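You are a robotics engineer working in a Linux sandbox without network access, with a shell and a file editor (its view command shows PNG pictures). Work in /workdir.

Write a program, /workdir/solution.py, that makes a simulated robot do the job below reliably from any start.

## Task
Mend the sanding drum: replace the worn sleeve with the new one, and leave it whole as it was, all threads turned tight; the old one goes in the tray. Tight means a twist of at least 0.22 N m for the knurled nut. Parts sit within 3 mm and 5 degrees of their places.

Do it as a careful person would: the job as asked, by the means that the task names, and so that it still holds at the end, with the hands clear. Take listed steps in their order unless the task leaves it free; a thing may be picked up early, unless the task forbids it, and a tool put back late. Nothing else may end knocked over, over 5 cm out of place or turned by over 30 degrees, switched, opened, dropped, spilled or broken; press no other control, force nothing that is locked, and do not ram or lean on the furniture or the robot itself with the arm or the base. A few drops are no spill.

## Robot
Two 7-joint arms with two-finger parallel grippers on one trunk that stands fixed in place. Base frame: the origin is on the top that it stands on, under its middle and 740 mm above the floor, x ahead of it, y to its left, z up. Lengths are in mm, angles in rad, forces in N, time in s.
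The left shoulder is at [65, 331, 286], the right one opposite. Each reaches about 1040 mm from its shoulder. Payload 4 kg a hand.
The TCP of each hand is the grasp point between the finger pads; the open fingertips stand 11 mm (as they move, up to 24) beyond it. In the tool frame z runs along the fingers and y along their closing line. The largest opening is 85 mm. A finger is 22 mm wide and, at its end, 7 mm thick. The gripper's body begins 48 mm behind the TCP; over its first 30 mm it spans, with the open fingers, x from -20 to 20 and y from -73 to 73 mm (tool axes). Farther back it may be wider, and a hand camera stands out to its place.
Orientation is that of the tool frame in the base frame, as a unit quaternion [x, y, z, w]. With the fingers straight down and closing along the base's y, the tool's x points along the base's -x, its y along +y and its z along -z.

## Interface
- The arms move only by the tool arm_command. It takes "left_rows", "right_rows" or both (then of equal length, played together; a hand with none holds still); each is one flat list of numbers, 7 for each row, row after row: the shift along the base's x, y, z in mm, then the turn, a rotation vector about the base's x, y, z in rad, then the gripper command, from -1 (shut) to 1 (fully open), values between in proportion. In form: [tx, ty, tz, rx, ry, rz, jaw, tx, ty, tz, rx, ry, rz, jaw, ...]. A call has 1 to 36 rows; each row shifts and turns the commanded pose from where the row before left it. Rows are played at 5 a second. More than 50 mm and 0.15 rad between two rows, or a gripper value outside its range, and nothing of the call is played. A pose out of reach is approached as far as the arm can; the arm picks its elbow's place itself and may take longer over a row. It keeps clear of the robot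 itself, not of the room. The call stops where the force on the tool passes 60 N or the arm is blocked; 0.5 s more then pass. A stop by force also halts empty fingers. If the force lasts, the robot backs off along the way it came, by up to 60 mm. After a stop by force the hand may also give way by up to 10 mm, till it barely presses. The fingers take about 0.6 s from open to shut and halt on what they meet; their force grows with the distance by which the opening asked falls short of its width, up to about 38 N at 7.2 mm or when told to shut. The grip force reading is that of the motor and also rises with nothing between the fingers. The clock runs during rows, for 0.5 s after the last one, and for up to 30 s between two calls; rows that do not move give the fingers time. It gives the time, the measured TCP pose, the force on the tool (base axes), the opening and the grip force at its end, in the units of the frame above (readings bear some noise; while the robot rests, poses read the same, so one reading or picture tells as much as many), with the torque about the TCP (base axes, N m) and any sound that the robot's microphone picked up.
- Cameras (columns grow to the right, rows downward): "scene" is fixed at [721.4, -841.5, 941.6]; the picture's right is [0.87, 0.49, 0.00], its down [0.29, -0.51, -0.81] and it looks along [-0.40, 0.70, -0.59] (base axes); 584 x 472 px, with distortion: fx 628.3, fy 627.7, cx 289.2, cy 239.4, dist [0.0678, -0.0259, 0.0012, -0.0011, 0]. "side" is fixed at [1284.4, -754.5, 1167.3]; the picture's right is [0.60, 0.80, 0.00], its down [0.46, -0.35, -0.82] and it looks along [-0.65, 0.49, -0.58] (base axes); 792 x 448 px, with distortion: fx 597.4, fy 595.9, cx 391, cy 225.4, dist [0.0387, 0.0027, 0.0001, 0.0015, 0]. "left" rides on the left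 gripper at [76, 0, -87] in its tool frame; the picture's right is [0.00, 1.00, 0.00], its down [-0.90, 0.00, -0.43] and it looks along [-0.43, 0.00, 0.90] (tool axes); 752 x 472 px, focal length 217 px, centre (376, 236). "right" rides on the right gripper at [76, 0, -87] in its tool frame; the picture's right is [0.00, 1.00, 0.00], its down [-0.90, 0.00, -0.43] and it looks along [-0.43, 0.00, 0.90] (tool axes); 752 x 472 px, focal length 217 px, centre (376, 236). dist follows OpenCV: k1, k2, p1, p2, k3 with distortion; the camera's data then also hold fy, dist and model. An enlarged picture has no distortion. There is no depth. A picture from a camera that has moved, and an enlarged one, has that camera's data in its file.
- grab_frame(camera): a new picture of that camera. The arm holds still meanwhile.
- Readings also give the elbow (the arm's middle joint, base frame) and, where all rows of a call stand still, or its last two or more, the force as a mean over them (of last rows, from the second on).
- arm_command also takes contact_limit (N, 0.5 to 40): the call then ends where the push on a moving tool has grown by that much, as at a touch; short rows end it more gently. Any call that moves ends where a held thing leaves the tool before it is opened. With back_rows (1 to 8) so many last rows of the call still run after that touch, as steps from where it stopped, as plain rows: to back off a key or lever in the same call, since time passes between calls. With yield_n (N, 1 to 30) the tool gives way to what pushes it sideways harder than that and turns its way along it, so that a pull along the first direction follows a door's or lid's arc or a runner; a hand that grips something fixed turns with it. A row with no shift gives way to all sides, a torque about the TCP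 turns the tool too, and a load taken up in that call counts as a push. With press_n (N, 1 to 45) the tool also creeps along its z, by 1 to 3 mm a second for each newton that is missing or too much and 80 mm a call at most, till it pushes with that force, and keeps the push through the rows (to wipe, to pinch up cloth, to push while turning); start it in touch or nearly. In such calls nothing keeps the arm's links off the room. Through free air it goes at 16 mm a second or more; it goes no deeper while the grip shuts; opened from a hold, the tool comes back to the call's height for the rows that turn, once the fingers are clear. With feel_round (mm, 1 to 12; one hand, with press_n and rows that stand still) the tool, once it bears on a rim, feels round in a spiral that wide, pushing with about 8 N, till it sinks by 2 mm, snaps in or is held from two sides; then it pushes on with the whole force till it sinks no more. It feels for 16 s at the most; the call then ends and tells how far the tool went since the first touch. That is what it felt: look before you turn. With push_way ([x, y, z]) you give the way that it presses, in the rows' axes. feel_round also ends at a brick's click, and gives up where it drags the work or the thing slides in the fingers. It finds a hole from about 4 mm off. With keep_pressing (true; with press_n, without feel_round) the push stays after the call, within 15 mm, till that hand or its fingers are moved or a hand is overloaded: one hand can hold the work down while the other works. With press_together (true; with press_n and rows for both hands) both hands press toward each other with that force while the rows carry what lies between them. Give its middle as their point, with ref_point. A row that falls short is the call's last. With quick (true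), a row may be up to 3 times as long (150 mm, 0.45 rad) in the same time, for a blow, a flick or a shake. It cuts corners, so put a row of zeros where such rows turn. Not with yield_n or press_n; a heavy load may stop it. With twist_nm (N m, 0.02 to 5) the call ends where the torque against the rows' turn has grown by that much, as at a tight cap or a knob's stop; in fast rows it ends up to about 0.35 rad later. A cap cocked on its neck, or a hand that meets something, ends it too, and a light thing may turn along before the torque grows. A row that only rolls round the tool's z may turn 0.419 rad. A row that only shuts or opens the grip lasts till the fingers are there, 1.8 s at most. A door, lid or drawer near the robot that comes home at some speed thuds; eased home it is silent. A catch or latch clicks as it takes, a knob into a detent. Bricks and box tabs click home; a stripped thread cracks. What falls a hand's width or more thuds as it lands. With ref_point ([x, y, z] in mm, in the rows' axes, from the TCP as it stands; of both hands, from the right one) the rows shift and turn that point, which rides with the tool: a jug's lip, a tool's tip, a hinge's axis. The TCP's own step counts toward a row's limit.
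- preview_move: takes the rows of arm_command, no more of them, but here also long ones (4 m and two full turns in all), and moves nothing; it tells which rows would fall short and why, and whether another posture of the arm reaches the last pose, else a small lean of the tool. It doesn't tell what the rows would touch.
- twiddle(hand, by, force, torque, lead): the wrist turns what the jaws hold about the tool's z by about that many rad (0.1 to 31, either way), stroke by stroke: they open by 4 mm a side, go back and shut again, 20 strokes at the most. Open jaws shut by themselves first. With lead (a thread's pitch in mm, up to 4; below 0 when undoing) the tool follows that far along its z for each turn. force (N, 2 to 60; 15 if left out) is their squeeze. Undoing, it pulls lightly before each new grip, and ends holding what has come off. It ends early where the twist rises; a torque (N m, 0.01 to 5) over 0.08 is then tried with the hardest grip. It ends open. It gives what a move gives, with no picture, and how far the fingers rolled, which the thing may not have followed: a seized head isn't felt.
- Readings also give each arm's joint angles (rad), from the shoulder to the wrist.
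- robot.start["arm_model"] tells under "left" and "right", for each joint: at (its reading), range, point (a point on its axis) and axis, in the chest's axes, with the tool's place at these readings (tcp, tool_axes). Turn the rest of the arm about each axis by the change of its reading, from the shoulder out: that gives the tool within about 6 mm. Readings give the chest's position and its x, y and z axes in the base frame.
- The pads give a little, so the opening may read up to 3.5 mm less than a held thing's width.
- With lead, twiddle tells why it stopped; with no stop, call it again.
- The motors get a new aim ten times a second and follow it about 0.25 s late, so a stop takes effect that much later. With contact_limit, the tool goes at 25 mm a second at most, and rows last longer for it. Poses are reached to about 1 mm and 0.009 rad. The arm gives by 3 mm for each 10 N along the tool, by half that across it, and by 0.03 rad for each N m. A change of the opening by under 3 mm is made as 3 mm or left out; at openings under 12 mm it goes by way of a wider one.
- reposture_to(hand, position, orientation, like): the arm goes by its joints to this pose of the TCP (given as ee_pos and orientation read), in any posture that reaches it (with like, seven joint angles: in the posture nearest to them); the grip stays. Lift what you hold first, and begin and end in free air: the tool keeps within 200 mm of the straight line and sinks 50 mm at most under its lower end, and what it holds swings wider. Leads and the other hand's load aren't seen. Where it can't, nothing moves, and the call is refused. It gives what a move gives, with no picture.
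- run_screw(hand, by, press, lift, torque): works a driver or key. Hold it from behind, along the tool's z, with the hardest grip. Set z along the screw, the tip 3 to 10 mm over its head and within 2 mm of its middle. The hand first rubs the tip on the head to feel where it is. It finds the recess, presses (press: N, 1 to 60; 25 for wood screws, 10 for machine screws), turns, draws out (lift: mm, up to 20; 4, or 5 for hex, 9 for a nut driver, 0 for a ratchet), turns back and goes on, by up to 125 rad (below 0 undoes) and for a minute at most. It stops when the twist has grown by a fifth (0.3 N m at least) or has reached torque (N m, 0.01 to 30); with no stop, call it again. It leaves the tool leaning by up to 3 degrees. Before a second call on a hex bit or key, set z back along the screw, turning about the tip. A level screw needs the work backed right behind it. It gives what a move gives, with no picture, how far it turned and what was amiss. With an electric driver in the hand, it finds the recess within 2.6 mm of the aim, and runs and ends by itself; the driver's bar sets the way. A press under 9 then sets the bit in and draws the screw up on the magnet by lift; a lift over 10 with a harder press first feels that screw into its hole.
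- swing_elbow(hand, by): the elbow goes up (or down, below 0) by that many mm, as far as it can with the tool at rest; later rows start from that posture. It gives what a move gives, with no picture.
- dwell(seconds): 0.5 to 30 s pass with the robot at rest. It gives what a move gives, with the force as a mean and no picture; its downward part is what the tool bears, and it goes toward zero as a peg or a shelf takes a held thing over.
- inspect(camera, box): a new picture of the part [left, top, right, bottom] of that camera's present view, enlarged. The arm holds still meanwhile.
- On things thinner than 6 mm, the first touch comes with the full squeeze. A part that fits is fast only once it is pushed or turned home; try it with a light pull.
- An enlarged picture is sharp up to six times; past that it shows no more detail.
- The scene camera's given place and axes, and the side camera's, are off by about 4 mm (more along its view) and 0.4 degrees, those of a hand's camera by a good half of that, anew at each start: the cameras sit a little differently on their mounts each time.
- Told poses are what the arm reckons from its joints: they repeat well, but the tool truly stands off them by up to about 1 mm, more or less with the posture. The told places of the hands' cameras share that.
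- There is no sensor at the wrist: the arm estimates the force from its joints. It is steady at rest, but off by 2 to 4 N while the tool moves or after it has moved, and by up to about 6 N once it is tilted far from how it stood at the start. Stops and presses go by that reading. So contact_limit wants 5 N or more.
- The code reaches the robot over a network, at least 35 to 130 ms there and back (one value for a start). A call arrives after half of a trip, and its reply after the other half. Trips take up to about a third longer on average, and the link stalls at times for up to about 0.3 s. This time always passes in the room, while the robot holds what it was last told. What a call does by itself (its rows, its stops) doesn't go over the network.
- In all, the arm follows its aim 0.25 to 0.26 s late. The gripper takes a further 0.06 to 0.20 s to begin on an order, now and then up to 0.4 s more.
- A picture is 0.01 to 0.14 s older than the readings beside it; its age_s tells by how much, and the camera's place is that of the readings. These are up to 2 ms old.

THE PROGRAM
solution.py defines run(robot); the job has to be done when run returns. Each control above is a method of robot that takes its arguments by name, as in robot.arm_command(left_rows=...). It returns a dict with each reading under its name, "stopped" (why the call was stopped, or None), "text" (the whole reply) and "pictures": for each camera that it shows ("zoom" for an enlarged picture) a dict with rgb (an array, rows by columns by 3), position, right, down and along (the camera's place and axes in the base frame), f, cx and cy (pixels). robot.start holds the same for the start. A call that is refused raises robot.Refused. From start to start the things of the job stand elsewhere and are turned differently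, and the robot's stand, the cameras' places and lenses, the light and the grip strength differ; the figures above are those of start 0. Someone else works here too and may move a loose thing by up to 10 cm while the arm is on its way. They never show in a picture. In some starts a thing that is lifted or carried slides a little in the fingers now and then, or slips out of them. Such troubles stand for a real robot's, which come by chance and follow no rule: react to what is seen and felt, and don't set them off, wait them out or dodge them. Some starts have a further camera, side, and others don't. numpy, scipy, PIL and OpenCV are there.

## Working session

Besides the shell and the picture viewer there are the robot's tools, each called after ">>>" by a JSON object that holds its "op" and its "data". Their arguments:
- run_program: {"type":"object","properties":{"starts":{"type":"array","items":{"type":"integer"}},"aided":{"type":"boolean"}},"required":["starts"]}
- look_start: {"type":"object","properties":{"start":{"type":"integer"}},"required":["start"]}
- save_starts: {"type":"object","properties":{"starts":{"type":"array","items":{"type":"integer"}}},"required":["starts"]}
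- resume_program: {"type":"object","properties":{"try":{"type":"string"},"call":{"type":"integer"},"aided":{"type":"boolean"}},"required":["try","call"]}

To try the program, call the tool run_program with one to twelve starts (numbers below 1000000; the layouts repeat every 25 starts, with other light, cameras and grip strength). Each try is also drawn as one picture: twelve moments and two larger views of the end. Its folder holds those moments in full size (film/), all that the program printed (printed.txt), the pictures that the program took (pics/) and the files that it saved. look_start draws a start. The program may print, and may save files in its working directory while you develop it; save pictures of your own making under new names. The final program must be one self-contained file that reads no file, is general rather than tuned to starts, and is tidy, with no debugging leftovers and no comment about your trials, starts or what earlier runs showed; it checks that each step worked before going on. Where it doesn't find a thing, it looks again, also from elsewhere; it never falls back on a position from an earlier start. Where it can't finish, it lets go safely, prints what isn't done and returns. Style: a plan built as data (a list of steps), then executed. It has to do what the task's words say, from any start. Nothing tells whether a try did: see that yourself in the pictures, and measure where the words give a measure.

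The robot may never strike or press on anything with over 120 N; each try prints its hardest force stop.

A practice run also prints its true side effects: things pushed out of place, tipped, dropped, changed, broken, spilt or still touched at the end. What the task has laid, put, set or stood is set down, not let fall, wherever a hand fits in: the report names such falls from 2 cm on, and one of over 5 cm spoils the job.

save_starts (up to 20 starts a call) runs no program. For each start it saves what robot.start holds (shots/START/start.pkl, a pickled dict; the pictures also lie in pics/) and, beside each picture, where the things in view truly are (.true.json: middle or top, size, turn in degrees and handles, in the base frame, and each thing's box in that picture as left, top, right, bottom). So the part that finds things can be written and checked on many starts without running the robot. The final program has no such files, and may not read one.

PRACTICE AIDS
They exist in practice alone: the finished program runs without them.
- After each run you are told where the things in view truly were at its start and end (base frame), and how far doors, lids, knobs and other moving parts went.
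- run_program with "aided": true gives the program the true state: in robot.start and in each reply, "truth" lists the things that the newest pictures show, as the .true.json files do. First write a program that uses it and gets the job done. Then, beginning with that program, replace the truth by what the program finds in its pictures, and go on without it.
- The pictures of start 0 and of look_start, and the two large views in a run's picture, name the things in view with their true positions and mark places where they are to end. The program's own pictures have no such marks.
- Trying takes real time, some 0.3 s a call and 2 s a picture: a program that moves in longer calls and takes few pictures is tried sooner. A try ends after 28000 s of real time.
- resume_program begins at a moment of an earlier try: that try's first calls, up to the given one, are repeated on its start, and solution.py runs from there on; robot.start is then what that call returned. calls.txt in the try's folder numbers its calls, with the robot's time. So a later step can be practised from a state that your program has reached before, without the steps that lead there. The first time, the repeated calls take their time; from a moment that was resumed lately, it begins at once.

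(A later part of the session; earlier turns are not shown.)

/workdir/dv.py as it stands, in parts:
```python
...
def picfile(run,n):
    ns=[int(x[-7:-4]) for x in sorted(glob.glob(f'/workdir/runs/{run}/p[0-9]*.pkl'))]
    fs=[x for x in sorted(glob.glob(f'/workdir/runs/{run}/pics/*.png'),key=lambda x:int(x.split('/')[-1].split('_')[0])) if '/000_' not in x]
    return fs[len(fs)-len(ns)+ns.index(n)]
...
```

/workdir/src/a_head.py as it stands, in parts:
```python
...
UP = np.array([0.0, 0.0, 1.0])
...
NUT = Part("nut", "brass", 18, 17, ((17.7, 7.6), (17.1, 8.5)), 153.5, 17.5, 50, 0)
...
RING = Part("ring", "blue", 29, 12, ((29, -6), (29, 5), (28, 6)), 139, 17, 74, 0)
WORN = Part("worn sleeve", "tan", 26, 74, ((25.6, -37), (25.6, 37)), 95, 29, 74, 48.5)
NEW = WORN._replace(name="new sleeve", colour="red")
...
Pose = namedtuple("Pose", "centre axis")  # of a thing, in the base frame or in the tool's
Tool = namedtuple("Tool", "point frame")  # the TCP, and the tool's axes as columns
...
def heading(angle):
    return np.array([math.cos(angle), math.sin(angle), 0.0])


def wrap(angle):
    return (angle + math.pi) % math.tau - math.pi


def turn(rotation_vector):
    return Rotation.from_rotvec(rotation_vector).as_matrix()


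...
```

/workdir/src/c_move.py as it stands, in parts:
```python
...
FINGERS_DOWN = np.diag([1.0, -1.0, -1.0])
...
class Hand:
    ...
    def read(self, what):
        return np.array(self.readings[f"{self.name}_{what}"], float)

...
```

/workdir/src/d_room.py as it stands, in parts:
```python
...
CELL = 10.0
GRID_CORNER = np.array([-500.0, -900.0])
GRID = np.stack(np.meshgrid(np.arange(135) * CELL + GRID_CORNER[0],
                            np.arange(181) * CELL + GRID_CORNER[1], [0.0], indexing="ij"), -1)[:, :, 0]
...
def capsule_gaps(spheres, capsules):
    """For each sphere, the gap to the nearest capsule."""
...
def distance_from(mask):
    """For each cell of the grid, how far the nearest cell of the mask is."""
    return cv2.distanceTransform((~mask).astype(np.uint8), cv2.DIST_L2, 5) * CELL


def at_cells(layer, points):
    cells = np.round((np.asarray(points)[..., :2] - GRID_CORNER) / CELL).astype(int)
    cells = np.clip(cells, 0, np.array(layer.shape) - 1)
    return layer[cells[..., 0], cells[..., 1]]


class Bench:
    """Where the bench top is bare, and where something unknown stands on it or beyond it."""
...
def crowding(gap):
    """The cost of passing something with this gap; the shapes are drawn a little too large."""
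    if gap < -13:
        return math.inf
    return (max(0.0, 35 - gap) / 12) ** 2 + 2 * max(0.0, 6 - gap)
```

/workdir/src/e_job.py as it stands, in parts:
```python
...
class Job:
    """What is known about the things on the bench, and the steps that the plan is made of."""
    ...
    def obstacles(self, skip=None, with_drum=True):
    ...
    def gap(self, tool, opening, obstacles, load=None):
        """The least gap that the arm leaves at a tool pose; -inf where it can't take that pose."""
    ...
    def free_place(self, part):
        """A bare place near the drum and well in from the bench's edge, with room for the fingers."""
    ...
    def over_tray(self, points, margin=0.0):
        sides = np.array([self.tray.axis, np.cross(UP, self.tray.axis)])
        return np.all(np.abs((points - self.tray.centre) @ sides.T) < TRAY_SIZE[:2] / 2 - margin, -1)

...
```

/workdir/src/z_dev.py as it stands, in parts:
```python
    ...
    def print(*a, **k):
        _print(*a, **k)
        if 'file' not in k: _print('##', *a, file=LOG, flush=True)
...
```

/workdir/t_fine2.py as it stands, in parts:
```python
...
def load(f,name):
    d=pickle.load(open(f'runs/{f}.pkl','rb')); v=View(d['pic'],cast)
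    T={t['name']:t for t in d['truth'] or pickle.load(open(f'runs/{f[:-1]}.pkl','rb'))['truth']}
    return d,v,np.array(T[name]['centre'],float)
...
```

```bash
cd /workdir && sed -n 421,900p src/e_job.py; cat src/z_dev.py; cat build.sh
```

```text
                self.undo_nut()
            else:
                self.pick_up(part, target())
        put(target())
        if not arrived(self.poses[part]):
            raise Setback(f"the {part.name} is not in its place")

    # ---- turning the nut

    def at_nut(self, height, side):
        """The tool pose at the nut; side is -1 at a stroke's clockwise end, and 1 at the other."""
        return looking_down(self.drum + (height + NUT.grip) * UP, self.drum_yaw + side * STROKE / 2)

    def nut_height(self, expected):
        pose = self.locate(NUT, upright(self.drum, expected), (0.2, 0.2, 8))
        if not self.threaded(pose):
            raise Setback("the nut is not on its thread")
        return pose.centre[2]

    def reach_for_nut(self, side):
        """Put the open fingers round the nut.  Gives its height."""
        hand = self.hand
        hand.set_opening(NUT.opening)
        self.travel(at_height(self.at_nut(0, 0), CRUISE + 10))
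        height = self.nut_height(self.poses[NUT].centre[2])
        if hand.feel_to(height + NUT.grip, 9, 5):
            raise Setback("the fingers met something on the way to the nut")
        hand.swivel(self.at_nut(height, side), NUT.opening)
        return height

    def run_nut_down(self, height):
        """Spin the nut lightly to just above its seat, or till it sinks no more.  Gives its height."""
        while (strokes := min(6, int((height - NUT.seat - 0.5) / LEAD))) > 0:
            before = height
            for _ in range(strokes):
                height -= LEAD
                self.hand.swivel(self.at_nut(height, -1), LIGHT_SQUEEZE)
                self.hand.swivel(self.at_nut(height, 1), NUT.opening)
            height = self.nut_height(height)
            if before - height < 0.3 * strokes * LEAD:
                break
        return height

    # ---- the steps of the plan

    def survey(self):
        """Find the drum, the new sleeve and the tray, and see where the bench is free."""
        if self.hand is None:
            ys = [hand.tool.point[1] for hand in self.hands]
            self.use(self.hands[int(np.argmin(np.abs(ys)))], (120, 0.5 * np.mean(ys)))
        fixed, own = [], []
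        for view in self.look_from(self.lookouts()):
            own.append(view)
            if len(own) < 3:
                continue
            drum, drum_score = spot(own + fixed, DRUM_FEATURES, RING.seat)
            sleeve, sleeve_score = spot(own + fixed, features_of(NEW), NEW.height / 2)
            tray = sight_tray(own + fixed)
            if tray and min(drum_score, sleeve_score) > 0.5:
                break
            fixed = self.fixed_views()
        else:
            raise Setback("the drum, the new sleeve or the tray was not found")
        self.drum, self.poses[NEW], self.tray = drum.centre * [1, 1, 0], sleeve, tray
        self.bench = Bench(own, self.drum, self.obstacles())
        self.worker = max(self.hands, key=lambda hand: flat_distance(hand.shoulder, self.drum))
        self.use(self.worker, self.drum)

    def measure_drum(self):
        """See the ring from three sides: that gives the drum's axis and the camera's true place."""
        hand, obstacles = self.hand, self.obstacles(with_drum=False)

        def cost(yaw):
            return 0.3 * abs(yaw) + crowding(min(
                self.gap(looking_down(self.drum + z * UP, yaw + side * STROKE / 2), NUT.opening, obstacles)
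                for side in np.linspace(-1, 1, 7) for z in (170, 210)))

        self.drum_yaw = min(np.linspace(-3, 3, 41), key=cost)
        hand.set_opening(NUT.opening)
        hand.camera_shift = np.zeros(3)
        slopes, seen = [], []
        for side in (1, -1, 0):
            goal = at_height(self.at_nut(0, side), CRUISE)
            if not seen:
                self.travel(at_height(self.at_nut(0, 0), CRUISE))
            hand.swivel(goal, NUT.opening)
            ring = self.measure(RING, upright(self.drum, RING.seat), (10, 10, 5))
            slopes.append(np.hstack([np.eye(3)[:, :2], -hand.tool.frame]))
            seen.append(ring.centre - RING.seat * UP)
        slopes, seen = np.vstack(slopes), np.hstack(seen)
        fit = np.linalg.lstsq(slopes, seen, rcond=None)[0]
        if np.abs(slopes @ fit - seen).max() > 1.0:
            raise Setback("the views of the drum disagree")
        self.drum, hand.camera_shift = np.append(fit[:2], 0), fit[2:]
        for part in (WORN, RING, NUT):
            self.poses[part] = upright(self.drum, part.seat)

    def undo_nut(self):
        """Turn the nut anticlockwise till a light pull lifts it off."""
        if self.load or not self.threaded(self.whereabouts(NUT)):
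            return
        hand, height = self.hand, self.reach_for_nut(-1)
        for stroke in range(1, 41):
            height = min(height + LEAD, THREAD_START)
            hand.swivel(self.at_nut(height, 1), NUT.squeeze)
            self.poses[NUT] = upright(self.drum, height)
            self.check_grip(NUT)
            if height > THREAD_START - 0.5:
                del self.poses[NUT]
                if not hand.feel_to(height + NUT.grip + 7, 7, 2) and hand.tool.point[2] > height + NUT.grip + 4:
                    self.lift(NUT, held_pose(hand.tool, planned_hold(NUT)))
                    return
            hand.swivel(self.at_nut(height, -1), NUT.opening)
            if stroke % 6 == 0:
                height = self.nut_height(height)
        raise Setback("the nut doesn't come off")

    def set_aside(self, part):
        self.deliver(part, lambda pose: not (self.on_drum(pose) or self.over_tray(pose.centre)),
                     lambda: self.free_place(part), self.set_down)

    def put_in_tray(self, part):
        self.deliver(part, lambda pose: self.over_tray(pose.centre, 20),
                     lambda: upright(self.tray.centre, TRAY_FLOOR + part.height / 2), self.set_down)

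    def check_core(self):
        """See that the black core still hides the bright flange that it stands on."""
        self.travel(looking_down(self.drum + CRUISE * UP, self.drum_yaw))
        view = self.hand.look_closely(WORN, upright(self.drum, WORN.seat))
        fan = np.array([heading(self.drum_yaw + angle) for angle in np.linspace(-0.7, 0.7, 9)])
        inner, outer = (np.median(view.sample(view.project(self.drum + FLANGE_TOP * UP + r * fan)[None]))
                        for r in (16, 26))
        if inner > 0.75 * outer:
            raise Setback("the rubber core is not on the shaft")

    def fit(self, part):
        target = upright(self.drum, THREAD_START if part is NUT else part.seat)

        def seated(pose):
            return (flat_distance(pose.centre, self.drum) < 2.5 and pose.centre[2] < target.centre[2] + 2.5
                    and pose.axis[2] > 0.99)

        self.deliver(part, seated, lambda: target, self.slide_on)

    def tighten_nut(self):
        """Run the nut down and turn it on till it stands the twist asked for."""
        self.fit(NUT)
        hand, height = self.hand, self.run_nut_down(self.reach_for_nut(1))
        for _ in range(6):
            tight = hand.twiddle(TIGHT)
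            hand.swivel(self.at_nut(height, 1), NUT.opening)
            before, height = height, self.nut_height(height)
            if height < NUT.seat + 1.2:
                if tight:
                    return
            elif tight or before - height < 0.2:
                hand.rise_to(CRUISE)
                self.undo_nut()
                raise Setback("the nut didn't run down, and has been taken off again")
        raise Setback("the nut doesn't get tight")

    def finish(self):
        """Draw the hand back, and see that the worn sleeve is still in the tray."""
        self.put_in_tray(WORN)
        view = next(self.look_from(self.lookouts(self.tray.centre)), None)
        if view is None:
            raise Setback("no lookout could be reached")
        self.follow_changes(view)

    # ---- when a step fails

    def recover(self, regrip):
        """Get into free air, with the load if it is still held; with regrip, set that down."""
        hand = self.hand
        if hand is None:
            return
        if self.load and not self.holds(self.load.part):
            self.load = None
        if self.load is None:
            hand.set_opening(min(85.0, max(hand.opening, float(hand.read("width")) + 14)))
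        over_drum = self.load and self.on_drum(held_pose(hand.tool, self.load.hold))
        with contextlib.suppress(Setback):  # far out, the arm can't rise all the way
            hand.rise_to(STUD_TOP + 30 + self.load.part.height if over_drum else CRUISE, 15)
        if self.load and not self.holds(self.load.part):
            self.load = None
        if self.load and (regrip or hand is not self.worker):
            self.put_down_anyhow()
        self.use(self.worker or hand, self.drum)

    def put_down_anyhow(self):
        """Lower the load on to a free place till it touches, however it sits in the fingers."""
        hand, part = self.hand, self.load.part
        place = self.free_place(part)
        _, tool = self.best_approach(part, planned_hold(part), place, self.drum_yaw)
        self.travel(shifted(tool, (HOVER + 20) * UP))
        hand.feel_to(tool.point[2] - 8)
        hand.set_opening(part.opening)
        self.load = None
        hand.rise_to(CRUISE, 20)

    def attempt(self, what, step, *arguments):
        """Carry out a step, trying again after each setback.  Gives whether it worked."""
        for count in range(ATTEMPTS):
            try:
                if count:
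                    self.recover(regrip=count % 3 == 0)
                step(self, *arguments)
                return True
            except (Setback, cv2.error, ValueError) as setback:
                print(f"Setback while trying to {what}: {setback}.")
        return False


PLAN = [
    ("find the drum, the new sleeve and the tray", Job.survey),
    ("measure the drum", Job.measure_drum),
    ("undo the nut", Job.undo_nut),
    ("set the nut aside", Job.set_aside, NUT),
    ("set the ring aside", Job.set_aside, RING),
    ("put the worn sleeve in the tray", Job.put_in_tray, WORN),
    ("see that the core has stayed on the shaft", Job.check_core),
    ("fit the new sleeve", Job.fit, NEW),
    ("put the ring back", Job.fit, RING),
    ("put the nut back", Job.fit, NUT),
    ("tighten the nut", Job.tighten_nut),
    ("check the tray and clear the hand away", Job.finish),
]


def run(robot):
    job = Job(robot)
    for number, (what, *step) in enumerate(PLAN):
        if not job.attempt(what, *step):
            job.attempt("let go safely", Job.recover, True)
            print("Not done: " + "; ".join(left[0] for left in PLAN[number:]) + ".")
            return
        print(f"Done: {what}.")


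# ---- development wrapper (not part of the final program)
import pickle, time, traceback
np.set_printoptions(precision=2, suppress=True, linewidth=220)
LOG = open('log.txt', 'w')
def log(*a):
    print(*a, file=LOG, flush=True)
_call = Hand.call
STATE = {'n': 0, 'truth': {}}
def call(self, control, **k):
    STATE['n'] += 1
    try:
        r = _call(self, control, **k)
    except Setback as e:
        log('   !', e); raise
    h = self.name
    if control in ('grab_frame', 'inspect'):
        for c, p in r['pictures'].items():
            pickle.dump({'pic': {a: b for a, b in p.items() if a != 'rgb'}, 'tool': tuple(self.tool), 'shift': self.camera_shift, 'cast': self.cast, 'truth': r.get('truth')}, open(f"p{STATE['n']:03d}.pkl", 'wb'))
        ch = []
        for t in r.get('truth') or []:
            key = (t.get('centre', t.get('top')), t.get('tilt'))
            nm = t['name'] + ('_top' if 'top' in t else '')
            if STATE['truth'].get(nm) != key: ch.append((nm, *key))
            STATE['truth'][nm] = key
        log(f"{STATE['n']:4d} {control} {k.get('camera')}", ch or '')
    else:
        extra = [x[:130] for x in r['text'].split('\n') if not x.startswith(('left_', 'right_', 'chest', 'clock', 'right joints', 'left joints', 'stops so far', 'head'))]
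        opts = {a: b for a, b in k.items() if a not in ('hand', 'position', 'orientation', 'like') and not a.endswith('_rows')}
        t = self.tool
        log(f"{STATE['n']:4d} t={r['clock']:.1f} {control[:7]} {h[0]} p={t.point} yaw={math.degrees(yaw_of(t)):.0f} tilt={math.degrees(angle_between(-t.frame[:,2],UP)):.1f} w={r[h+'_width']} g={r[h+'_gripper_force']} F={r[h+'_contact_force']} Tz={r[h+'_ft_torque'][2]} j3={r[h+'_joint angles'][2]:.1f}", opts or '', extra or '')
    return r
Hand.call = call
_fit = fit_outline
def fit_outline(view, part, pose, *a, **k):
    p, s = _fit(view, part, pose, *a, **k)
    log(f"        fit {part.name}: {p.centre} d={p.centre - pose.centre} tilt={np.degrees(p.axis[:2])} share={s:.2f}")
    return p, s
_spot = spot
def spot(views, features, *a, **k):
    p, s = _spot(views, features, *a, **k)
    log(f"        spot {features[0][0]} in {len(views)}: {p and p.centre} {p and p.axis} score={s:.2f}")
    return p, s
def traced(name, show=None):
    f = getattr(Job, name)
    def g(self, *a, **k):
        t0 = time.process_time()
        log(f"  > {name}", *[x.name for x in a if isinstance(x, Part)])
        r = f(self, *a, **k)
        if show: log(f"  < {name}", show(self, r), f'cpu {time.process_time()-t0:.1f}')
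        return r
    setattr(Job, name, g)
traced('measure_hold', lambda s, r: (s.load[1].centre, np.degrees(s.load[1].axis[:2])))
traced('lift', lambda s, r: (s.load[1].centre, np.degrees(s.load[1].axis[:2]), 'bias', np.ravel(s.load[2])))
traced('whereabouts', lambda s, r: (r.centre, r.axis))
traced('plan_grip', lambda s, r: (r[0] and np.degrees(r[0].axis[0]), r[1] and np.degrees(yaw_of(r[1]))))
traced('free_place', lambda s, r: r.centre)
traced('recover'); traced('fetch'); traced('put_down_anyhow')
_print = print
_run = run
def run(robot):
    global print
    def print(*a, **k):
        _print(*a, **k)
        if 'file' not in k: _print('##', *a, file=LOG, flush=True)
    t0 = time.time()
    _init = Job.__init__
    def init(self, r): _init(self, r); STATE['job'] = self
    Job.__init__ = init
    try:
        _run(robot)
    except Exception:
        print(traceback.format_exc())
    j = STATE['job']
    print('drum', j.drum, 'yaw', round(j.drum_yaw, 2), 'cam', j.hand.camera_shift, 'calls', STATE['n'], 'clock', j.hand.readings['clock'], 'real', round(time.time() - t0))
    if j.bench is not None:
        b = j.bench; im = np.zeros((*b.top.shape, 3), np.uint8); im[b.top] = 70; im[b.bare_around > 0] = (150, 110, 70); im[b.bare_around > 55] = (100, 200, 100); im[b.to_unknown < 0] = (0, 0, 255)
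        cv2.imwrite('bench.png', cv2.resize(im[::-1, ::-1], None, fx=3, fy=3, interpolation=cv2.INTER_NEAREST))
        pickle.dump({'bench': b.__dict__, 'drum': j.drum, 'yaw': j.drum_yaw, 'tray': tuple(j.tray), 'poses': {p.name: tuple(q) for p, q in j.poses.items()}, 'hand': j.hand.name,
                     'readings': {k: v for k, v in j.hand.readings.items() if k not in ('pictures', 'truth')},
                     'start': {**robot.start, 'truth': None, 'pictures': {k: {**v, 'rgb': v['rgb'][::8, ::8]} for k, v in robot.start['pictures'].items()}}}, open('state.pkl', 'wb'))
#!/bin/sh
cd /workdir
cat src/[a-e]_*.py > solution.py
[ "$1" = final ] || cat src/z_dev.py >> solution.py
python -m py_compile solution.py && wc -l solution.py
```

```bash
cd /workdir && cat dv.py mont.py ctx.sh seg.sh; ls runs | tail -30; ls runs/022_start35 | head -20; ls runs/022_start35/pics | head -80 | tr '\n' ' '
```

```text
import glob,json,pickle,time,sys,os
exec(''.join(open(f).read() for f in sorted(glob.glob('/workdir/src/[a-e]_*.py'))))
np.set_printoptions(precision=2,suppress=True,linewidth=200)
def picfile(run,n):
    ns=[int(x[-7:-4]) for x in sorted(glob.glob(f'/workdir/runs/{run}/p[0-9]*.pkl'))]
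    fs=[x for x in sorted(glob.glob(f'/workdir/runs/{run}/pics/*.png'),key=lambda x:int(x.split('/')[-1].split('_')[0])) if '/000_' not in x]
    return fs[len(fs)-len(ns)+ns.index(n)]
def getview(run,n):
    d=pickle.load(open(f'/workdir/runs/{run}/p{n:03d}.pkl','rb'))
    f=picfile(run,n)
    pic=dict(d['pic'],rgb=cv2.imread(f)[...,::-1].copy())
    hand=f.endswith(('zoom.png','left.png','right.png'))
    cast=d['cast'] if d['cast'] is not None and hand else colour_cast(pic['rgb'])
    return View(pic,cast,d['tool'][1]@d['shift'] if hand else 0),pic,d
def draw(pic,view,items,name,k=2):
    im=cv2.resize(pic['rgb'][...,::-1],None,fx=k,fy=k,interpolation=cv2.INTER_CUBIC)
    for part,pose in items:
        pts,n=silhouette(view,part,pose); px=view.project(pts)
        g,f=edge_gaps(view,part.colour,px,n,8)
        for p,nn,gg,ff in zip(px,n,g,f):
            cv2.circle(im,tuple(np.round(((p+.5)*k-.5)*8).astype(int)),12,(0,255,0),-1,cv2.LINE_AA,3)
            if ff: cv2.circle(im,tuple(np.round(((p+nn*gg+.5)*k-.5)*8).astype(int)),10,(0,255,255),-1,cv2.LINE_AA,3)
    cv2.imwrite(name,im)
import sys,cv2,numpy as np
out=sys.argv[1]; cols=int(sys.argv[2]); W=int(sys.argv[3]); fs=sys.argv[4:]
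H=int(W*0.66); ims=[]
for f in fs:
    im=cv2.imread(f); k=min(W/im.shape[1],H/im.shape[0]); im=cv2.resize(im,None,fx=k,fy=k,interpolation=cv2.INTER_AREA if k<1 else cv2.INTER_CUBIC)[:H,:W]
    c=np.zeros((H,W,3),np.uint8); c[:im.shape[0],:im.shape[1]]=im
    cv2.putText(c,'/'.join(f.split('/')[-2:])[-34:-4],(4,16),0,0.5,(0,255,255),1); ims.append(c)
while len(ims)%cols: ims.append(ims[0]*0)
cv2.imwrite(out,np.vstack([np.hstack(ims[i:i+cols]) for i in range(0,len(ims),cols)]))
#!/bin/sh
# ctx.sh run nth-setback before after
n=$(grep -n "## Setback" runs/$1/log.txt | sed -n "$2p" | cut -d: -f1)
sed -n "$((n-$3)),$((n+$4))p" runs/$1/log.txt | sed -e 's/arm_com/arm/; s/repostu/rep/; s/ j3=[-0-9.]*//; s/np.float64//g; s/array//g' | cut -c1-${5:-190}
#!/bin/sh
# seg.sh run from-call to-call [width]
awk -v a=$2 -v b=$3 '{if($1 ~ /^[0-9]+$/) n=$1} n>=a && n<=b' runs/$1/log.txt | sed -e 's/arm_com/arm/; s/repostu/rep/; s/ j3=[-0-9.]*//; s/np.float64//g; s/array//g; s/the force on the tool changed by as much as was asked.*/TOUCH/; s/contact_limit/cl/' | tr -s ' ' | cut -c1-${4:-190}
021_start23
021_start3
021_start5
021_start7
021_start8
022_start10
022_start11
022_start13
022_start3
022_start30
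022_start31
022_start32
022_start33
022_start34
022_start35
022_start36
022_start37
023_start10
024_start0
024_start1
024_start10
024_start12
024_start13
024_start14
024_start15
024_start2
024_start3
024_start4
024_start6
024_start9
bench.png
calls.txt
film
film.png
log.txt
p004.pkl
p007.pkl
p009.pkl
p014.pkl
p016.pkl
p018.pkl
p021.pkl
p036.pkl
p049.pkl
p062.pkl
p065.pkl
p068.pkl
p070.pkl
p075.pkl
p079.pkl
000_left.json 000_left.png 000_right.json 000_right.png 000_scene.json 000_scene.png 000_side.json 000_side.png 006_left.json 006_left.png 009_left.json 009_left.png 012_left.json 012_left.png 018_zoom.json 018_zoom.png 020_zoom.json 020_zoom.png 023_zoom.json 023_zoom.png 026_zoom.json 026_zoom.png 048_zoom.json 048_zoom.png 067_zoom.json 067_zoom.png 084_zoom.json 084_zoom.png 087_zoom.json 087_zoom.png 091_left.json 091_left.png 093_zoom.json 093_zoom.png 099_zoom.json 099_zoom.png 104_zoom.json 104_zoom.png 108_zoom.json 108_zoom.png 114_left.json 114_left.png 116_zoom.json 116_zoom.png 122_zoom.json 122_zoom.png 125_zoom.json 125_zoom.png 130_zoom.json 130_zoom.png 136_left.json 136_left.png 138_zoom.json 138_zoom.png 144_zoom.json 144_zoom.png 149_zoom.json 149_zoom.png 152_left.json 152_left.png 154_zoom.json 154_zoom.png 159_zoom.json 159_zoom.png 165_zoom.json 165_zoom.png 171_zoom.json 171_zoom.png 173_left.json 173_left.png 175_zoom.json 175_zoom.png 180_zoom.json 180_zoom.png 185_zoom.json 185_zoom.png 191_zoom.json 191_zoom.png 194_left.json 194_left.png 
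```

View /workdir/start0/pics/000_scene.png

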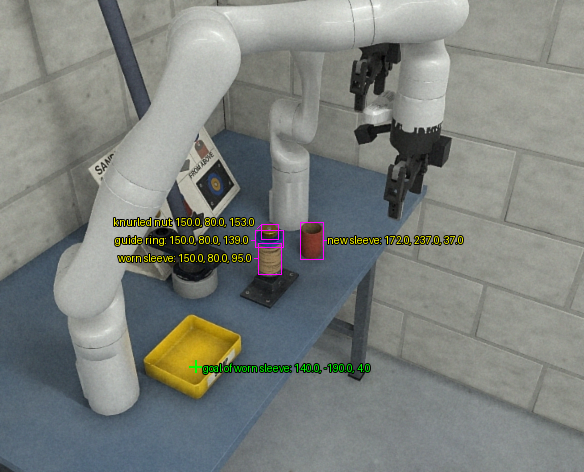

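```bash
cd /workdir && python - <<'E'
exec(open('dv.py').read())
fs=[picfile('022_start35',n) for n in (175,180,184,189,196,211)]+[picfile('022_start10',n) for n in (162,180,211)]
os.system('python mont.py m.png 3 520 '+' '.join(fs))
E
```

```text
(no output)
```

View /workdir/m.png

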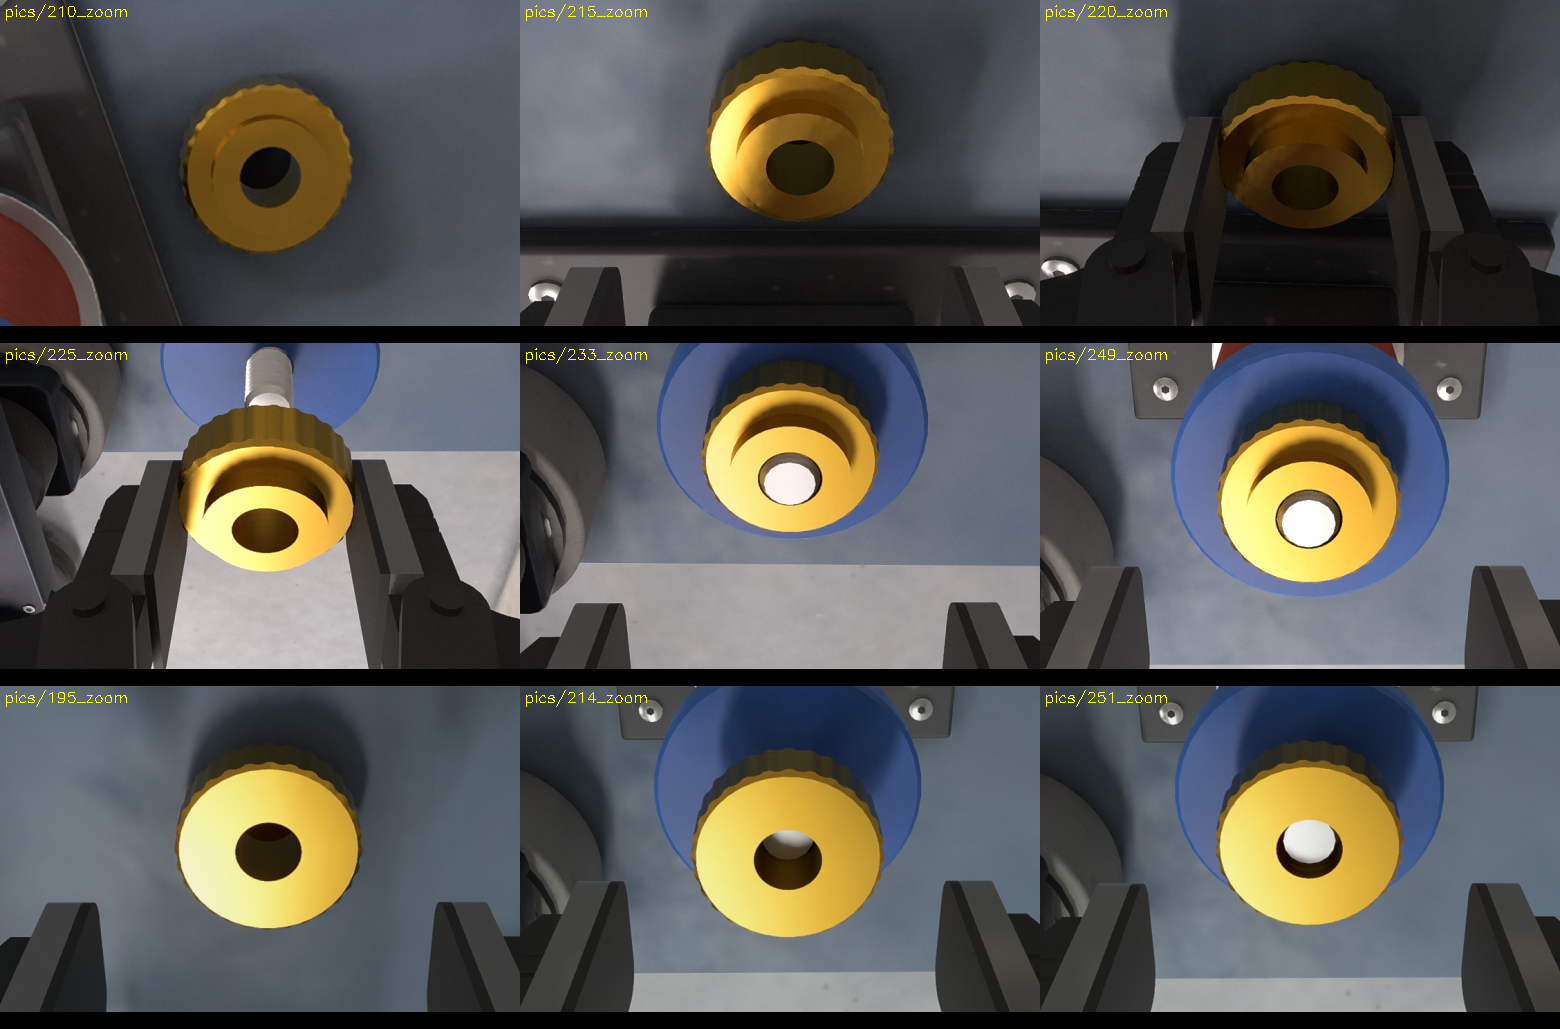

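```bash
cd /workdir && cat > off.py <<'E'
exec(open('/workdir/dv.py').read())
class FakeRobot:
    class Refused(Exception): pass
def load_job(run):
    s=pickle.load(open(f'/workdir/runs/{run}/state.pkl','rb'))
    r=FakeRobot(); r.start=s['start']
    j=Job(r)
    j.hands[0].readings.update(s['readings'])
    j.hand=j.worker=[h for h in j.hands if h.name==s['hand']][0]
    j.hand.aim=j.hand.tool
    j.bench=Bench.__new__(Bench); j.bench.__dict__.update(s['bench'])
    j.drum,j.drum_yaw,j.tray=s['drum'],s['yaw'],Pose(*s['tray'])
    P={p.name:p for p in (NUT,RING,WORN,NEW)}
    j.poses={P[k]:Pose(*v) for k,v in s['poses'].items()}
    return j
RUNS=[f'024_start{n}' for n in (0,1,2,3,4,6,9,10,12,13,14,15)]
E
cat > t1.py <<'E'
exec(open('/workdir/off.py').read())
for run in RUNS:
    j=load_job(run)
    t0=time.process_time()
    j.poses[NUT]=j.free_place(NUT); j.poses[RING]=j.free_place(RING)
    part=NUT
    places = GRID[::3, ::3].reshape(-1, 3)
    to_edge = at_cells(j.bench.to_edge, places)
    spheres = np.column_stack([places + 20 * UP, np.zeros(len(places))])
    room = np.min([at_cells(j.bench.bare_around, places), to_edge - 15, capsule_gaps(spheres, j.obstacles(part))], 0)
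    cost = (np.linalg.norm(places - j.drum, axis=1) / 25 + np.square(np.clip(70 - room, 0, None) / 18) + np.square(np.clip(130 - to_edge, 0, None) / 40))
    cost[(room < part.radius + 12) | j.over_tray(places)] = math.inf
    obst=j.obstacles(part)
    res=[]
    for k in np.argsort(cost)[:60]:
        if cost[k]==math.inf: break
        for yaw in np.arange(24)*math.tau/24:
            g=min(j.gap(Tool(places[k]+[0,0,25]+0, turn(UP*yaw)@turn([0,lean,0])@FINGERS_DOWN),50,obst) for lean in np.linspace(-0.91,0.66,4))
            res.append((cost[k]+crowding(g),round(cost[k],1),round(g,1),places[k][:2],round(math.degrees(wrap(yaw)))))
    res.sort(key=lambda r:r[0])
    print(run,j.hand.name,j.drum[:2],'nut',j.poses[NUT].centre[:2],'ring',j.poses[RING].centre[:2],res[0],sum(r[2]>10 for r in res),round(time.process_time()-t0,1))
E
python t1.py
```

```text
024_start0 right [149.31  80.65] nut [ 40. 160.] ring [200. -40.] (np.float64(46.428810426727125), np.float64(7.1), np.float64(-7.4), array([100., 180.]), 165) 0 1.2
024_start1 right [150.15 181.14] nut [ 20. 140.] ring [200.  60.] (np.float64(45.034759489247705), np.float64(7.3), np.float64(-6.8), array([130.,  60.]), -30) 0 1.5
024_start2 right [149.61 179.68] nut [ 20. 140.] ring [200.  60.] (np.float64(44.97345526492479), np.float64(7.2), np.float64(-6.8), array([130.,  60.]), -30) 0 1.2
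024_start3 left [ 100.8  -129.14] nut [180. -20.] ring [ 180. -220.] (np.float64(11.476171854743068), np.float64(8.9), np.float64(15.8), array([250.,  30.]), -150) 5 1.1
024_start4 right [150.37 179.06] nut [ 20. 140.] ring [200.  60.] (np.float64(44.871786131424294), np.float64(7.2), np.float64(-6.8), array([130.,  60.]), -30) 0 0.7
024_start6 right [100.88 129.99] nut [160.  20.] ring [-20. 180.] (np.float64(57.29476449126477), np.float64(8.1), np.float64(-11.2), array([130.,  30.]), -30) 0 1.3
024_start9 right [149.76 179.17] nut [ 20. 140.] ring [200.  60.] (np.float64(45.223127465681934), np.float64(7.2), np.float64(-6.9), array([130.,  60.]), -30) 0 1.2
024_start10 left [ 100.09 -129.4 ] nut [180. -20.] ring [ 180. -220.] (np.float64(10.873862294591934), np.float64(8.8), np.float64(17.7), array([250.,  30.]), -150) 11 1.3
024_start12 right [150.5   78.81] nut [180. 220.] ring [200. -40.] (np.float64(43.512264784540534), np.float64(8.2), np.float64(-5.8), array([130., 180.]), -150) 0 1.3
024_start13 right [ 50.13 190.32] nut [180. 220.] ring [200. 140.] (np.float64(19.100568353572434), np.float64(13.3), np.float64(6.0), array([280., 180.]), 15) 0 1.2
024_start14 left [  99.46 -130.25] nut [200. -40.] ring [ 260. -100.] (np.float64(9.96850917148522), np.float64(8.8), np.float64(22.0), array([250.,  30.]), -150) 11 1.2
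024_start15 right [100.04 129.35] nut [160.  20.] ring [-40. 180.] (np.float64(57.21611165445713), np.float64(8.1), np.float64(-11.1), array([130.,  30.]), -30) 0 1.2
```

```bash
cd /workdir && cat > t1.py <<'E'
exec(open('/workdir/off.py').read())
ims=[]
for run in ['024_start0','024_start1','024_start6','024_start13']:
    j=load_job(run)
    j.poses[NUT]=j.free_place(NUT); j.poses[RING]=j.free_place(RING)
    del j.poses[NEW]; del j.poses[RING]
    part=NUT
    places = GRID[::2, ::2].reshape(-1, 3)
    to_edge = at_cells(j.bench.to_edge, places)
    spheres = np.column_stack([places + 20 * UP, np.zeros(len(places))])
    room = np.min([at_cells(j.bench.bare_around, places), to_edge - 15, capsule_gaps(spheres, j.obstacles(part))], 0)
    ok=(room>30)&~j.over_tray(places)
    obst=j.obstacles(part)
    b=j.bench; im = np.zeros((*b.top.shape, 3), np.uint8); im[b.top] = 70; im[b.bare_around > 0] = (150, 110, 70); im[b.to_unknown < 0] = (0, 0, 255)
    im=cv2.resize(im,None,fx=8,fy=8,interpolation=cv2.INTER_NEAREST)
    res=[]
    for k in np.flatnonzero(ok):
        p=places[k]; c=((p[:2]-GRID_CORNER)/CELL*8+4)[::-1]
        cv2.circle(im,tuple(c.astype(int)),2,(255,255,255),-1)
        for yaw in np.arange(24)*math.tau/24:
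            gs=[j.gap(Tool(p+[0,0,25]+0, turn(UP*yaw)@turn([0,lean,0])@FINGERS_DOWN),44,obst) for lean in np.linspace(-0.91,0.66,4)]
            g=min(gs)
            res.append((g,p[:2],round(math.degrees(wrap(yaw))),np.round(gs)))
            if g>3: cv2.line(im,tuple(c.astype(int)),tuple((c+12*heading(yaw)[1::-1]).astype(int)),(0,255,0),1)
    res.sort(key=lambda r:-r[0])
    print(run,ok.sum(),j.drum,j.hand.shoulder); [print('  ',r) for r in res[:6]]
    c=((j.drum[:2]-GRID_CORNER)/CELL*8+4)[::-1]; cv2.circle(im,tuple(c.astype(int)),24,(0,255,255),2)
    ims.append(im[::-1,::-1][300:850,250:1200])
cv2.imwrite('m.png',np.vstack([np.hstack(ims[:2]),np.hstack(ims[2:])]))
E
python t1.py
```

```text
024_start0 523 [149.31  80.65   0.  ] [  60.  -329.9  285.8]
   (np.float64(2.0), array([100., 200.]), 165, array([ 2., 25.,  3.,  3.]))
   (np.float64(-3.407709262975871), array([100., 180.]), 165, array([-3., 10., 11.,  2.]))
   (np.float64(-3.6994862845931493), array([100., 200.]), -180, array([ 2., 22., 12., -4.]))
   (np.float64(-5.1793089592153905), array([100., 200.]), 150, array([ 4., 21., -5., -1.]))
   (np.float64(-6.002927851282003), array([140., 180.]), -15, array([-6., -5., -4., -6.]))
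   (np.float64(-6.9789638025469145), array([ 80., 200.]), 150, array([-7., 19., -5.,  7.]))
024_start1 543 [150.15 181.14   0.  ] [  60.1 -330.   285.8]
   (np.float64(5.24882600479603), array([160.,  60.]), -30, array([ 5., 18., 19., 10.]))
   (np.float64(5.158482811997729), array([180.,  60.]), -30, array([ 5., 22., 19., 10.]))
   (np.float64(1.7163250531952485), array([160.,  60.]), -45, array([ 2., 17., 23.,  8.]))
   (np.float64(-0.23339292799290945), array([140.,  60.]), -30, array([-0., 16., 17.,  8.]))
   (np.float64(-2.2552297386420577), array([180.,  40.]), -45, array([ 3.,  8.,  4., -2.]))
   (np.float64(-2.290721446544392), array([160.,  40.]), -45, array([ 7.,  8.,  4., -2.]))
024_start6 404 [100.88 129.99   0.  ] [  60. -330.  286.]
   (np.float64(-11.394651884988647), array([140.,   0.]), -45, array([-11.,   6.,  22.,  10.]))
   (-12, array([ 20., 220.]), -15, array([-12.,   2.,   1.,  -9.]))
   (-12, array([160.,  20.]), -30, array([ -9.,  10.,  31., -12.]))
   (-12, array([160.,  40.]), 165, array([-12.,   9.,   4.,  -4.]))
   (-12, array([180.,   0.]), -30, array([ -9.,  21.,  19., -12.]))
   (-12, array([180.,  40.]), 165, array([-12.,  12.,   6.,  -9.]))
024_start13 425 [ 50.13 190.32   0.  ] [  60.1 -329.9  285.8]
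   (np.float64(8.318493177529987), array([-360.,  -60.]), 15, array([10., 28., 60.,  8.]))
   (np.float64(6.030998229980469), array([280., 180.]), 15, array([12., 22., 30.,  6.]))
   (np.float64(5.747472509873774), array([240., 160.]), 15, array([ 6., 14., 10., 11.]))
   (np.float64(4.08064442882754), array([160., 160.]), -150, array([10., 14., 12.,  4.]))
   (np.float64(1.657982247042284), array([180., 140.]), -165, array([15., 29., 23.,  2.]))
   (np.float64(1.6123988727053664), array([260., 160.]), 15, array([11.,  2., 10., 11.]))
```

View /workdir/m.png

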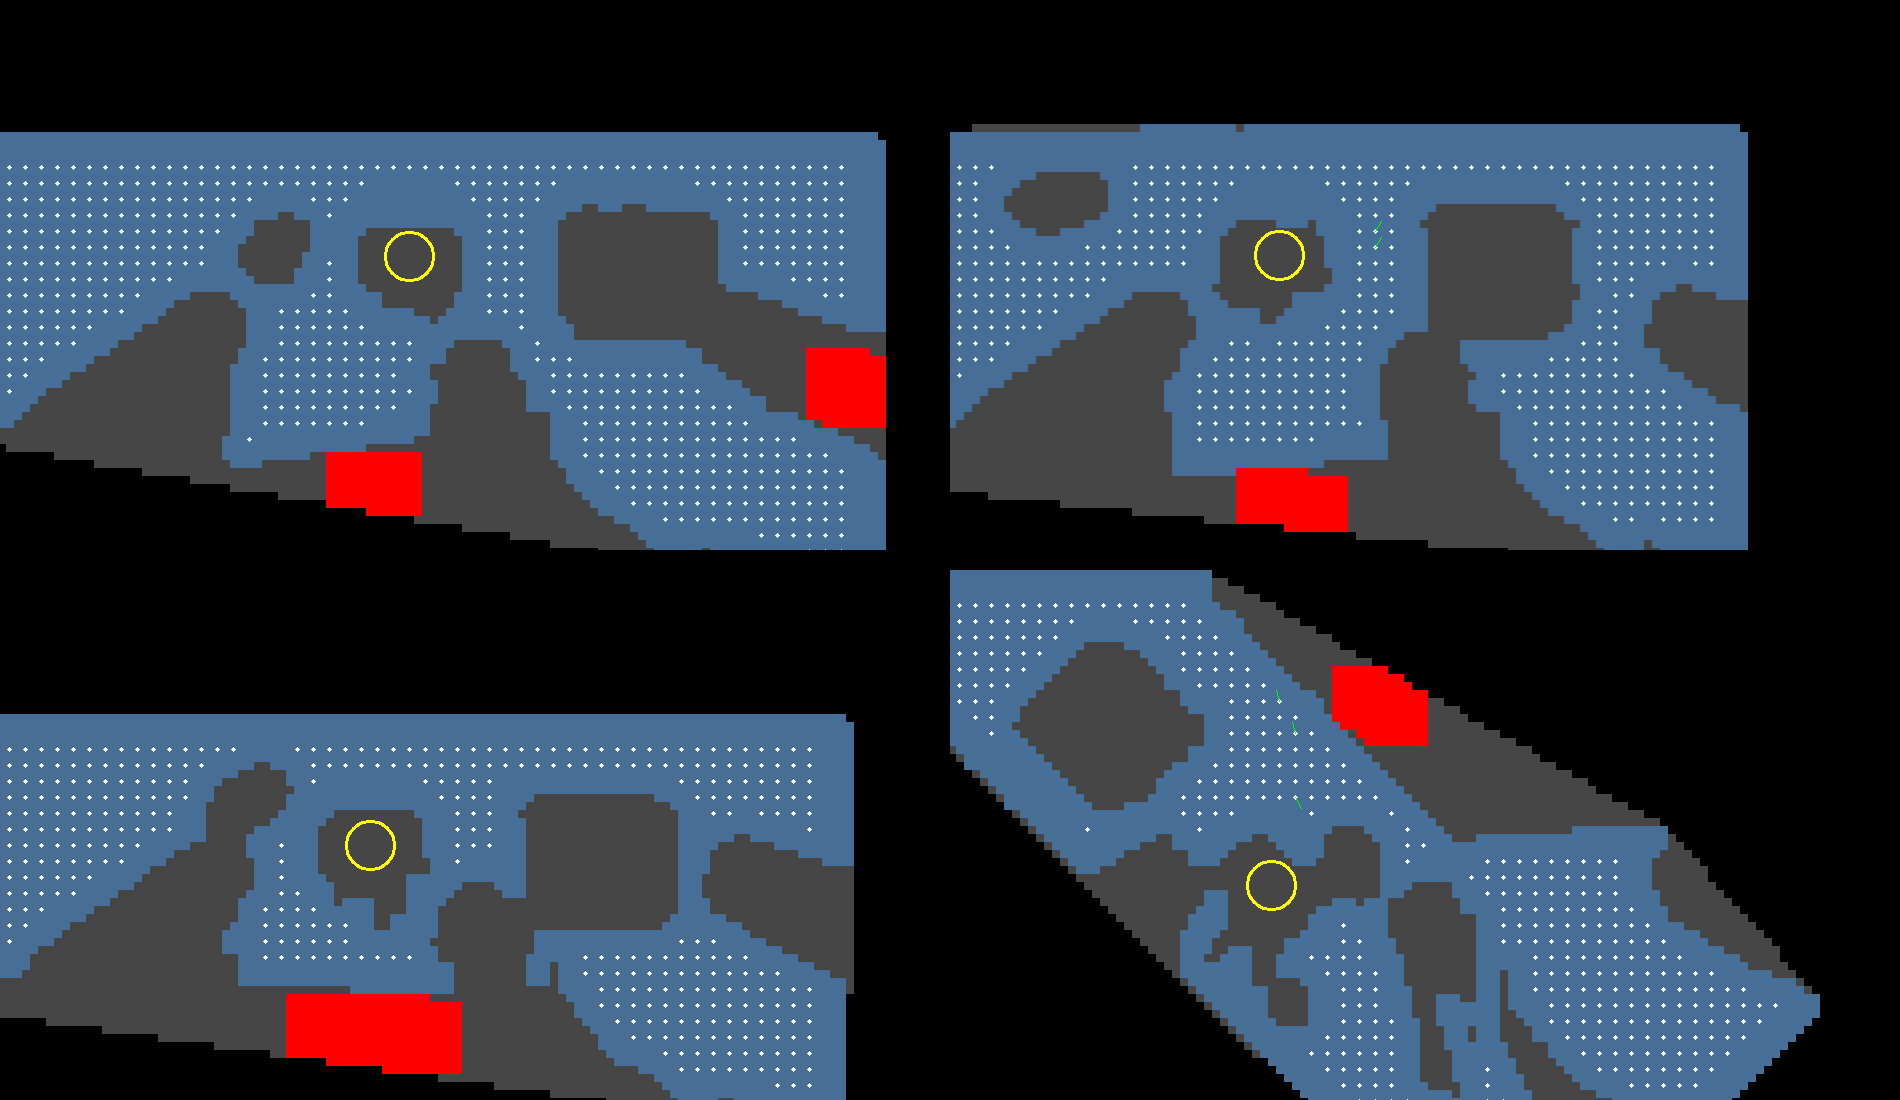

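```bash
cd /workdir && cat >> off.py <<'E'
def relax(j):
    b=j.bench
    pts=[p['position'] for p in j.robot.start['pictures'].values()]
    cells=np.vstack([np.argwhere(b.top),(np.array(pts)[:,:2]-GRID_CORNER)/CELL])
    room=np.zeros(b.top.shape,np.uint8); cv2.fillConvexPoly(room,cv2.convexHull(cells[:,::-1].astype(np.int32)),1)
    b.to_walls=90+distance_from(room==0)-distance_from(room>0)
E
sed -i 's/    j=load_job(run)$/    j=load_job(run); relax(j)/' t1.py; sed -i "s/\['024_start0','024_start1','024_start6','024_start13'\]/['024_start0','024_start1','024_start6','024_start13','024_start3','024_start12']/; s/np.hstack(ims\[2:\])/np.hstack(ims[2:4]),np.hstack(ims[4:])/" t1.py; python t1.py; python -c "
import pickle
for n in (0,1,3,6,13,14):
    s=pickle.load(open(f'runs/024_start{n}/state.pkl','rb')); print(n,{k:v['position'] for k,v in s['start']['pictures'].items()})"
```

```text
024_start0 523 [149.31  80.65   0.  ] [  60.  -329.9  285.8]
   (np.float64(22.403703435936023), array([240., 200.]), 0, array([26., 27., 47., 22.]))
   (np.float64(22.403703435936023), array([240., 220.]), 15, array([35., 38., 60., 22.]))
   (np.float64(22.403703435936023), array([260., 200.]), 0, array([35., 37., 60., 22.]))
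   (np.float64(22.403703435936023), array([260., 220.]), 15, array([31., 47., 60., 22.]))
   (np.float64(22.341914255847414), array([260., 180.]), 0, array([22., 42., 50., 22.]))
   (np.float64(20.237400872940782), array([240., 240.]), 15, array([39., 20., 60., 22.]))
024_start1 543 [150.15 181.14   0.  ] [  60.1 -330.   285.8]
   (np.float64(22.403703435936023), array([260.,  60.]), -180, array([39., 47., 40., 22.]))
   (np.float64(22.403703435936023), array([260., 100.]), -165, array([32., 33., 35., 22.]))
   (np.float64(22.003108180654124), array([260.,  80.]), 0, array([22., 44., 50., 22.]))
   (np.float64(21.444384060189165), array([240.,  80.]), -180, array([31., 33., 30., 21.]))
   (np.float64(21.052674179680366), array([240.,  80.]), -165, array([28., 29., 30., 21.]))
   (np.float64(18.115556252878193), array([240.,  60.]), -15, array([18., 23., 25., 22.]))
024_start6 404 [100.88 129.99   0.  ] [  60. -330.  286.]
   (np.float64(4.9684472058668305), array([220.,  60.]), -165, array([35., 37., 30.,  5.]))
   (np.float64(3.9423387756412893), array([220., 180.]), -15, array([ 4., 11., 32., 22.]))
   (np.float64(1.3522393677824027), array([220.,  20.]), -15, array([ 1., 39., 59., 22.]))
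   (np.float64(0.9613415991283176), array([220., 220.]), 0, array([14.,  1., 52., 22.]))
   (np.float64(0.5917868280819789), array([220.,  80.]), -165, array([29., 31., 16.,  1.]))
   (np.float64(-1.5947352602988047), array([220., -20.]), -30, array([-2., 25., 32., 22.]))
024_start13 425 [ 50.13 190.32   0.  ] [  60.1 -329.9  285.8]
   (np.float64(8.318493177529987), array([-360.,  -60.]), 15, array([10., 28., 60.,  8.]))
   (np.float64(6.030998229980469), array([280., 180.]), 15, array([12., 22., 30.,  6.]))
   (np.float64(5.747472509873774), array([240., 160.]), 15, array([ 6., 14., 10., 11.]))
   (np.float64(4.08064442882754), array([160., 160.]), -150, array([10., 14., 12.,  4.]))
   (np.float64(1.657982247042284), array([180., 140.]), -165, array([15., 29., 23.,  2.]))
   (np.float64(1.6123988727053664), array([260., 160.]), 15, array([11.,  2., 10., 11.]))
024_start3 480 [ 100.8  -129.14    0.  ] [ 60.1 330.  285.8]
   (np.float64(22.403703435936023), array([300., 100.]), 60, array([22., 55., 60., 22.]))
   (np.float64(22.403703435936023), array([320.,  80.]), 45, array([23., 51., 60., 22.]))
   (np.float64(22.403703435936023), array([380., 220.]), -75, array([39., 57., 60., 22.]))
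   (np.float64(22.403703435936023), array([380., 260.]), 105, array([36., 57., 60., 22.]))
   (np.float64(22.403703435936023), array([380., 280.]), 105, array([39., 57., 60., 22.]))
   (np.float64(22.403703435936023), array([380., 300.]), 105, array([39., 57., 60., 22.]))
024_start12 512 [150.5   78.81   0.  ] [  60.1 -330.   285.8]
   (np.float64(22.403703435936023), array([180., 220.]), -165, array([37., 38., 29., 22.]))
   (np.float64(22.403703435936023), array([220., 220.]), 15, array([30., 30., 56., 22.]))
   (np.float64(22.403703435936023), array([240., 200.]), 0, array([27., 27., 48., 22.]))
   (np.float64(22.403703435936023), array([240., 220.]), 15, array([37., 38., 60., 22.]))
   (np.float64(22.403703435936023), array([260., 180.]), 0, array([23., 43., 50., 22.]))
   (np.float64(22.403703435936023), array([260., 200.]), 0, array([35., 36., 60., 22.]))
0 {'scene': array([ 721.4, -841.5,  941.6]), 'right': array([383.3,   9.5, 464.7]), 'left': array([210.4, 243.2, 514.4]), 'side': array([1284.4, -754.5, 1167.3])}
1 {'scene': array([ 914.2, -882.4, 1241.2]), 'right': array([293.2,  73.5, 410.5]), 'left': array([265. , 422.6, 531.9]), 'side': array([-187.3, -432.6,  775.1])}
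3 {'scene': array([-224.4,  260.7,  908.4]), 'right': array([ 231.9, -448.9,  526.1]), 'left': array([377.7, -79. , 410.5]), 'side': array([-551.2,  595. , 1494.8])}
6 {'scene': array([ 669.2, -416.8,  747.3]), 'right': array([384.6,  13. , 459.2]), 'left': array([287.5, 557.4, 493.6]), 'side': array([1085.2, -925.2, 1112.3])}
13 {'scene': array([-102.2,   24.6,  804. ]), 'right': array([299. ,  37.2, 410.2]), 'left': array([250.8, 435. , 525. ]), 'side': array([  61.2, -310. ,  811.3])}
14 {'scene': array([-167.4,  499.7,  840.9]), 'right': array([ 311.2, -517.1,  510.8]), 'left': array([295.3, -59.4, 540.5]), 'side': array([ 480.7,  770.4, 1053.7])}
```

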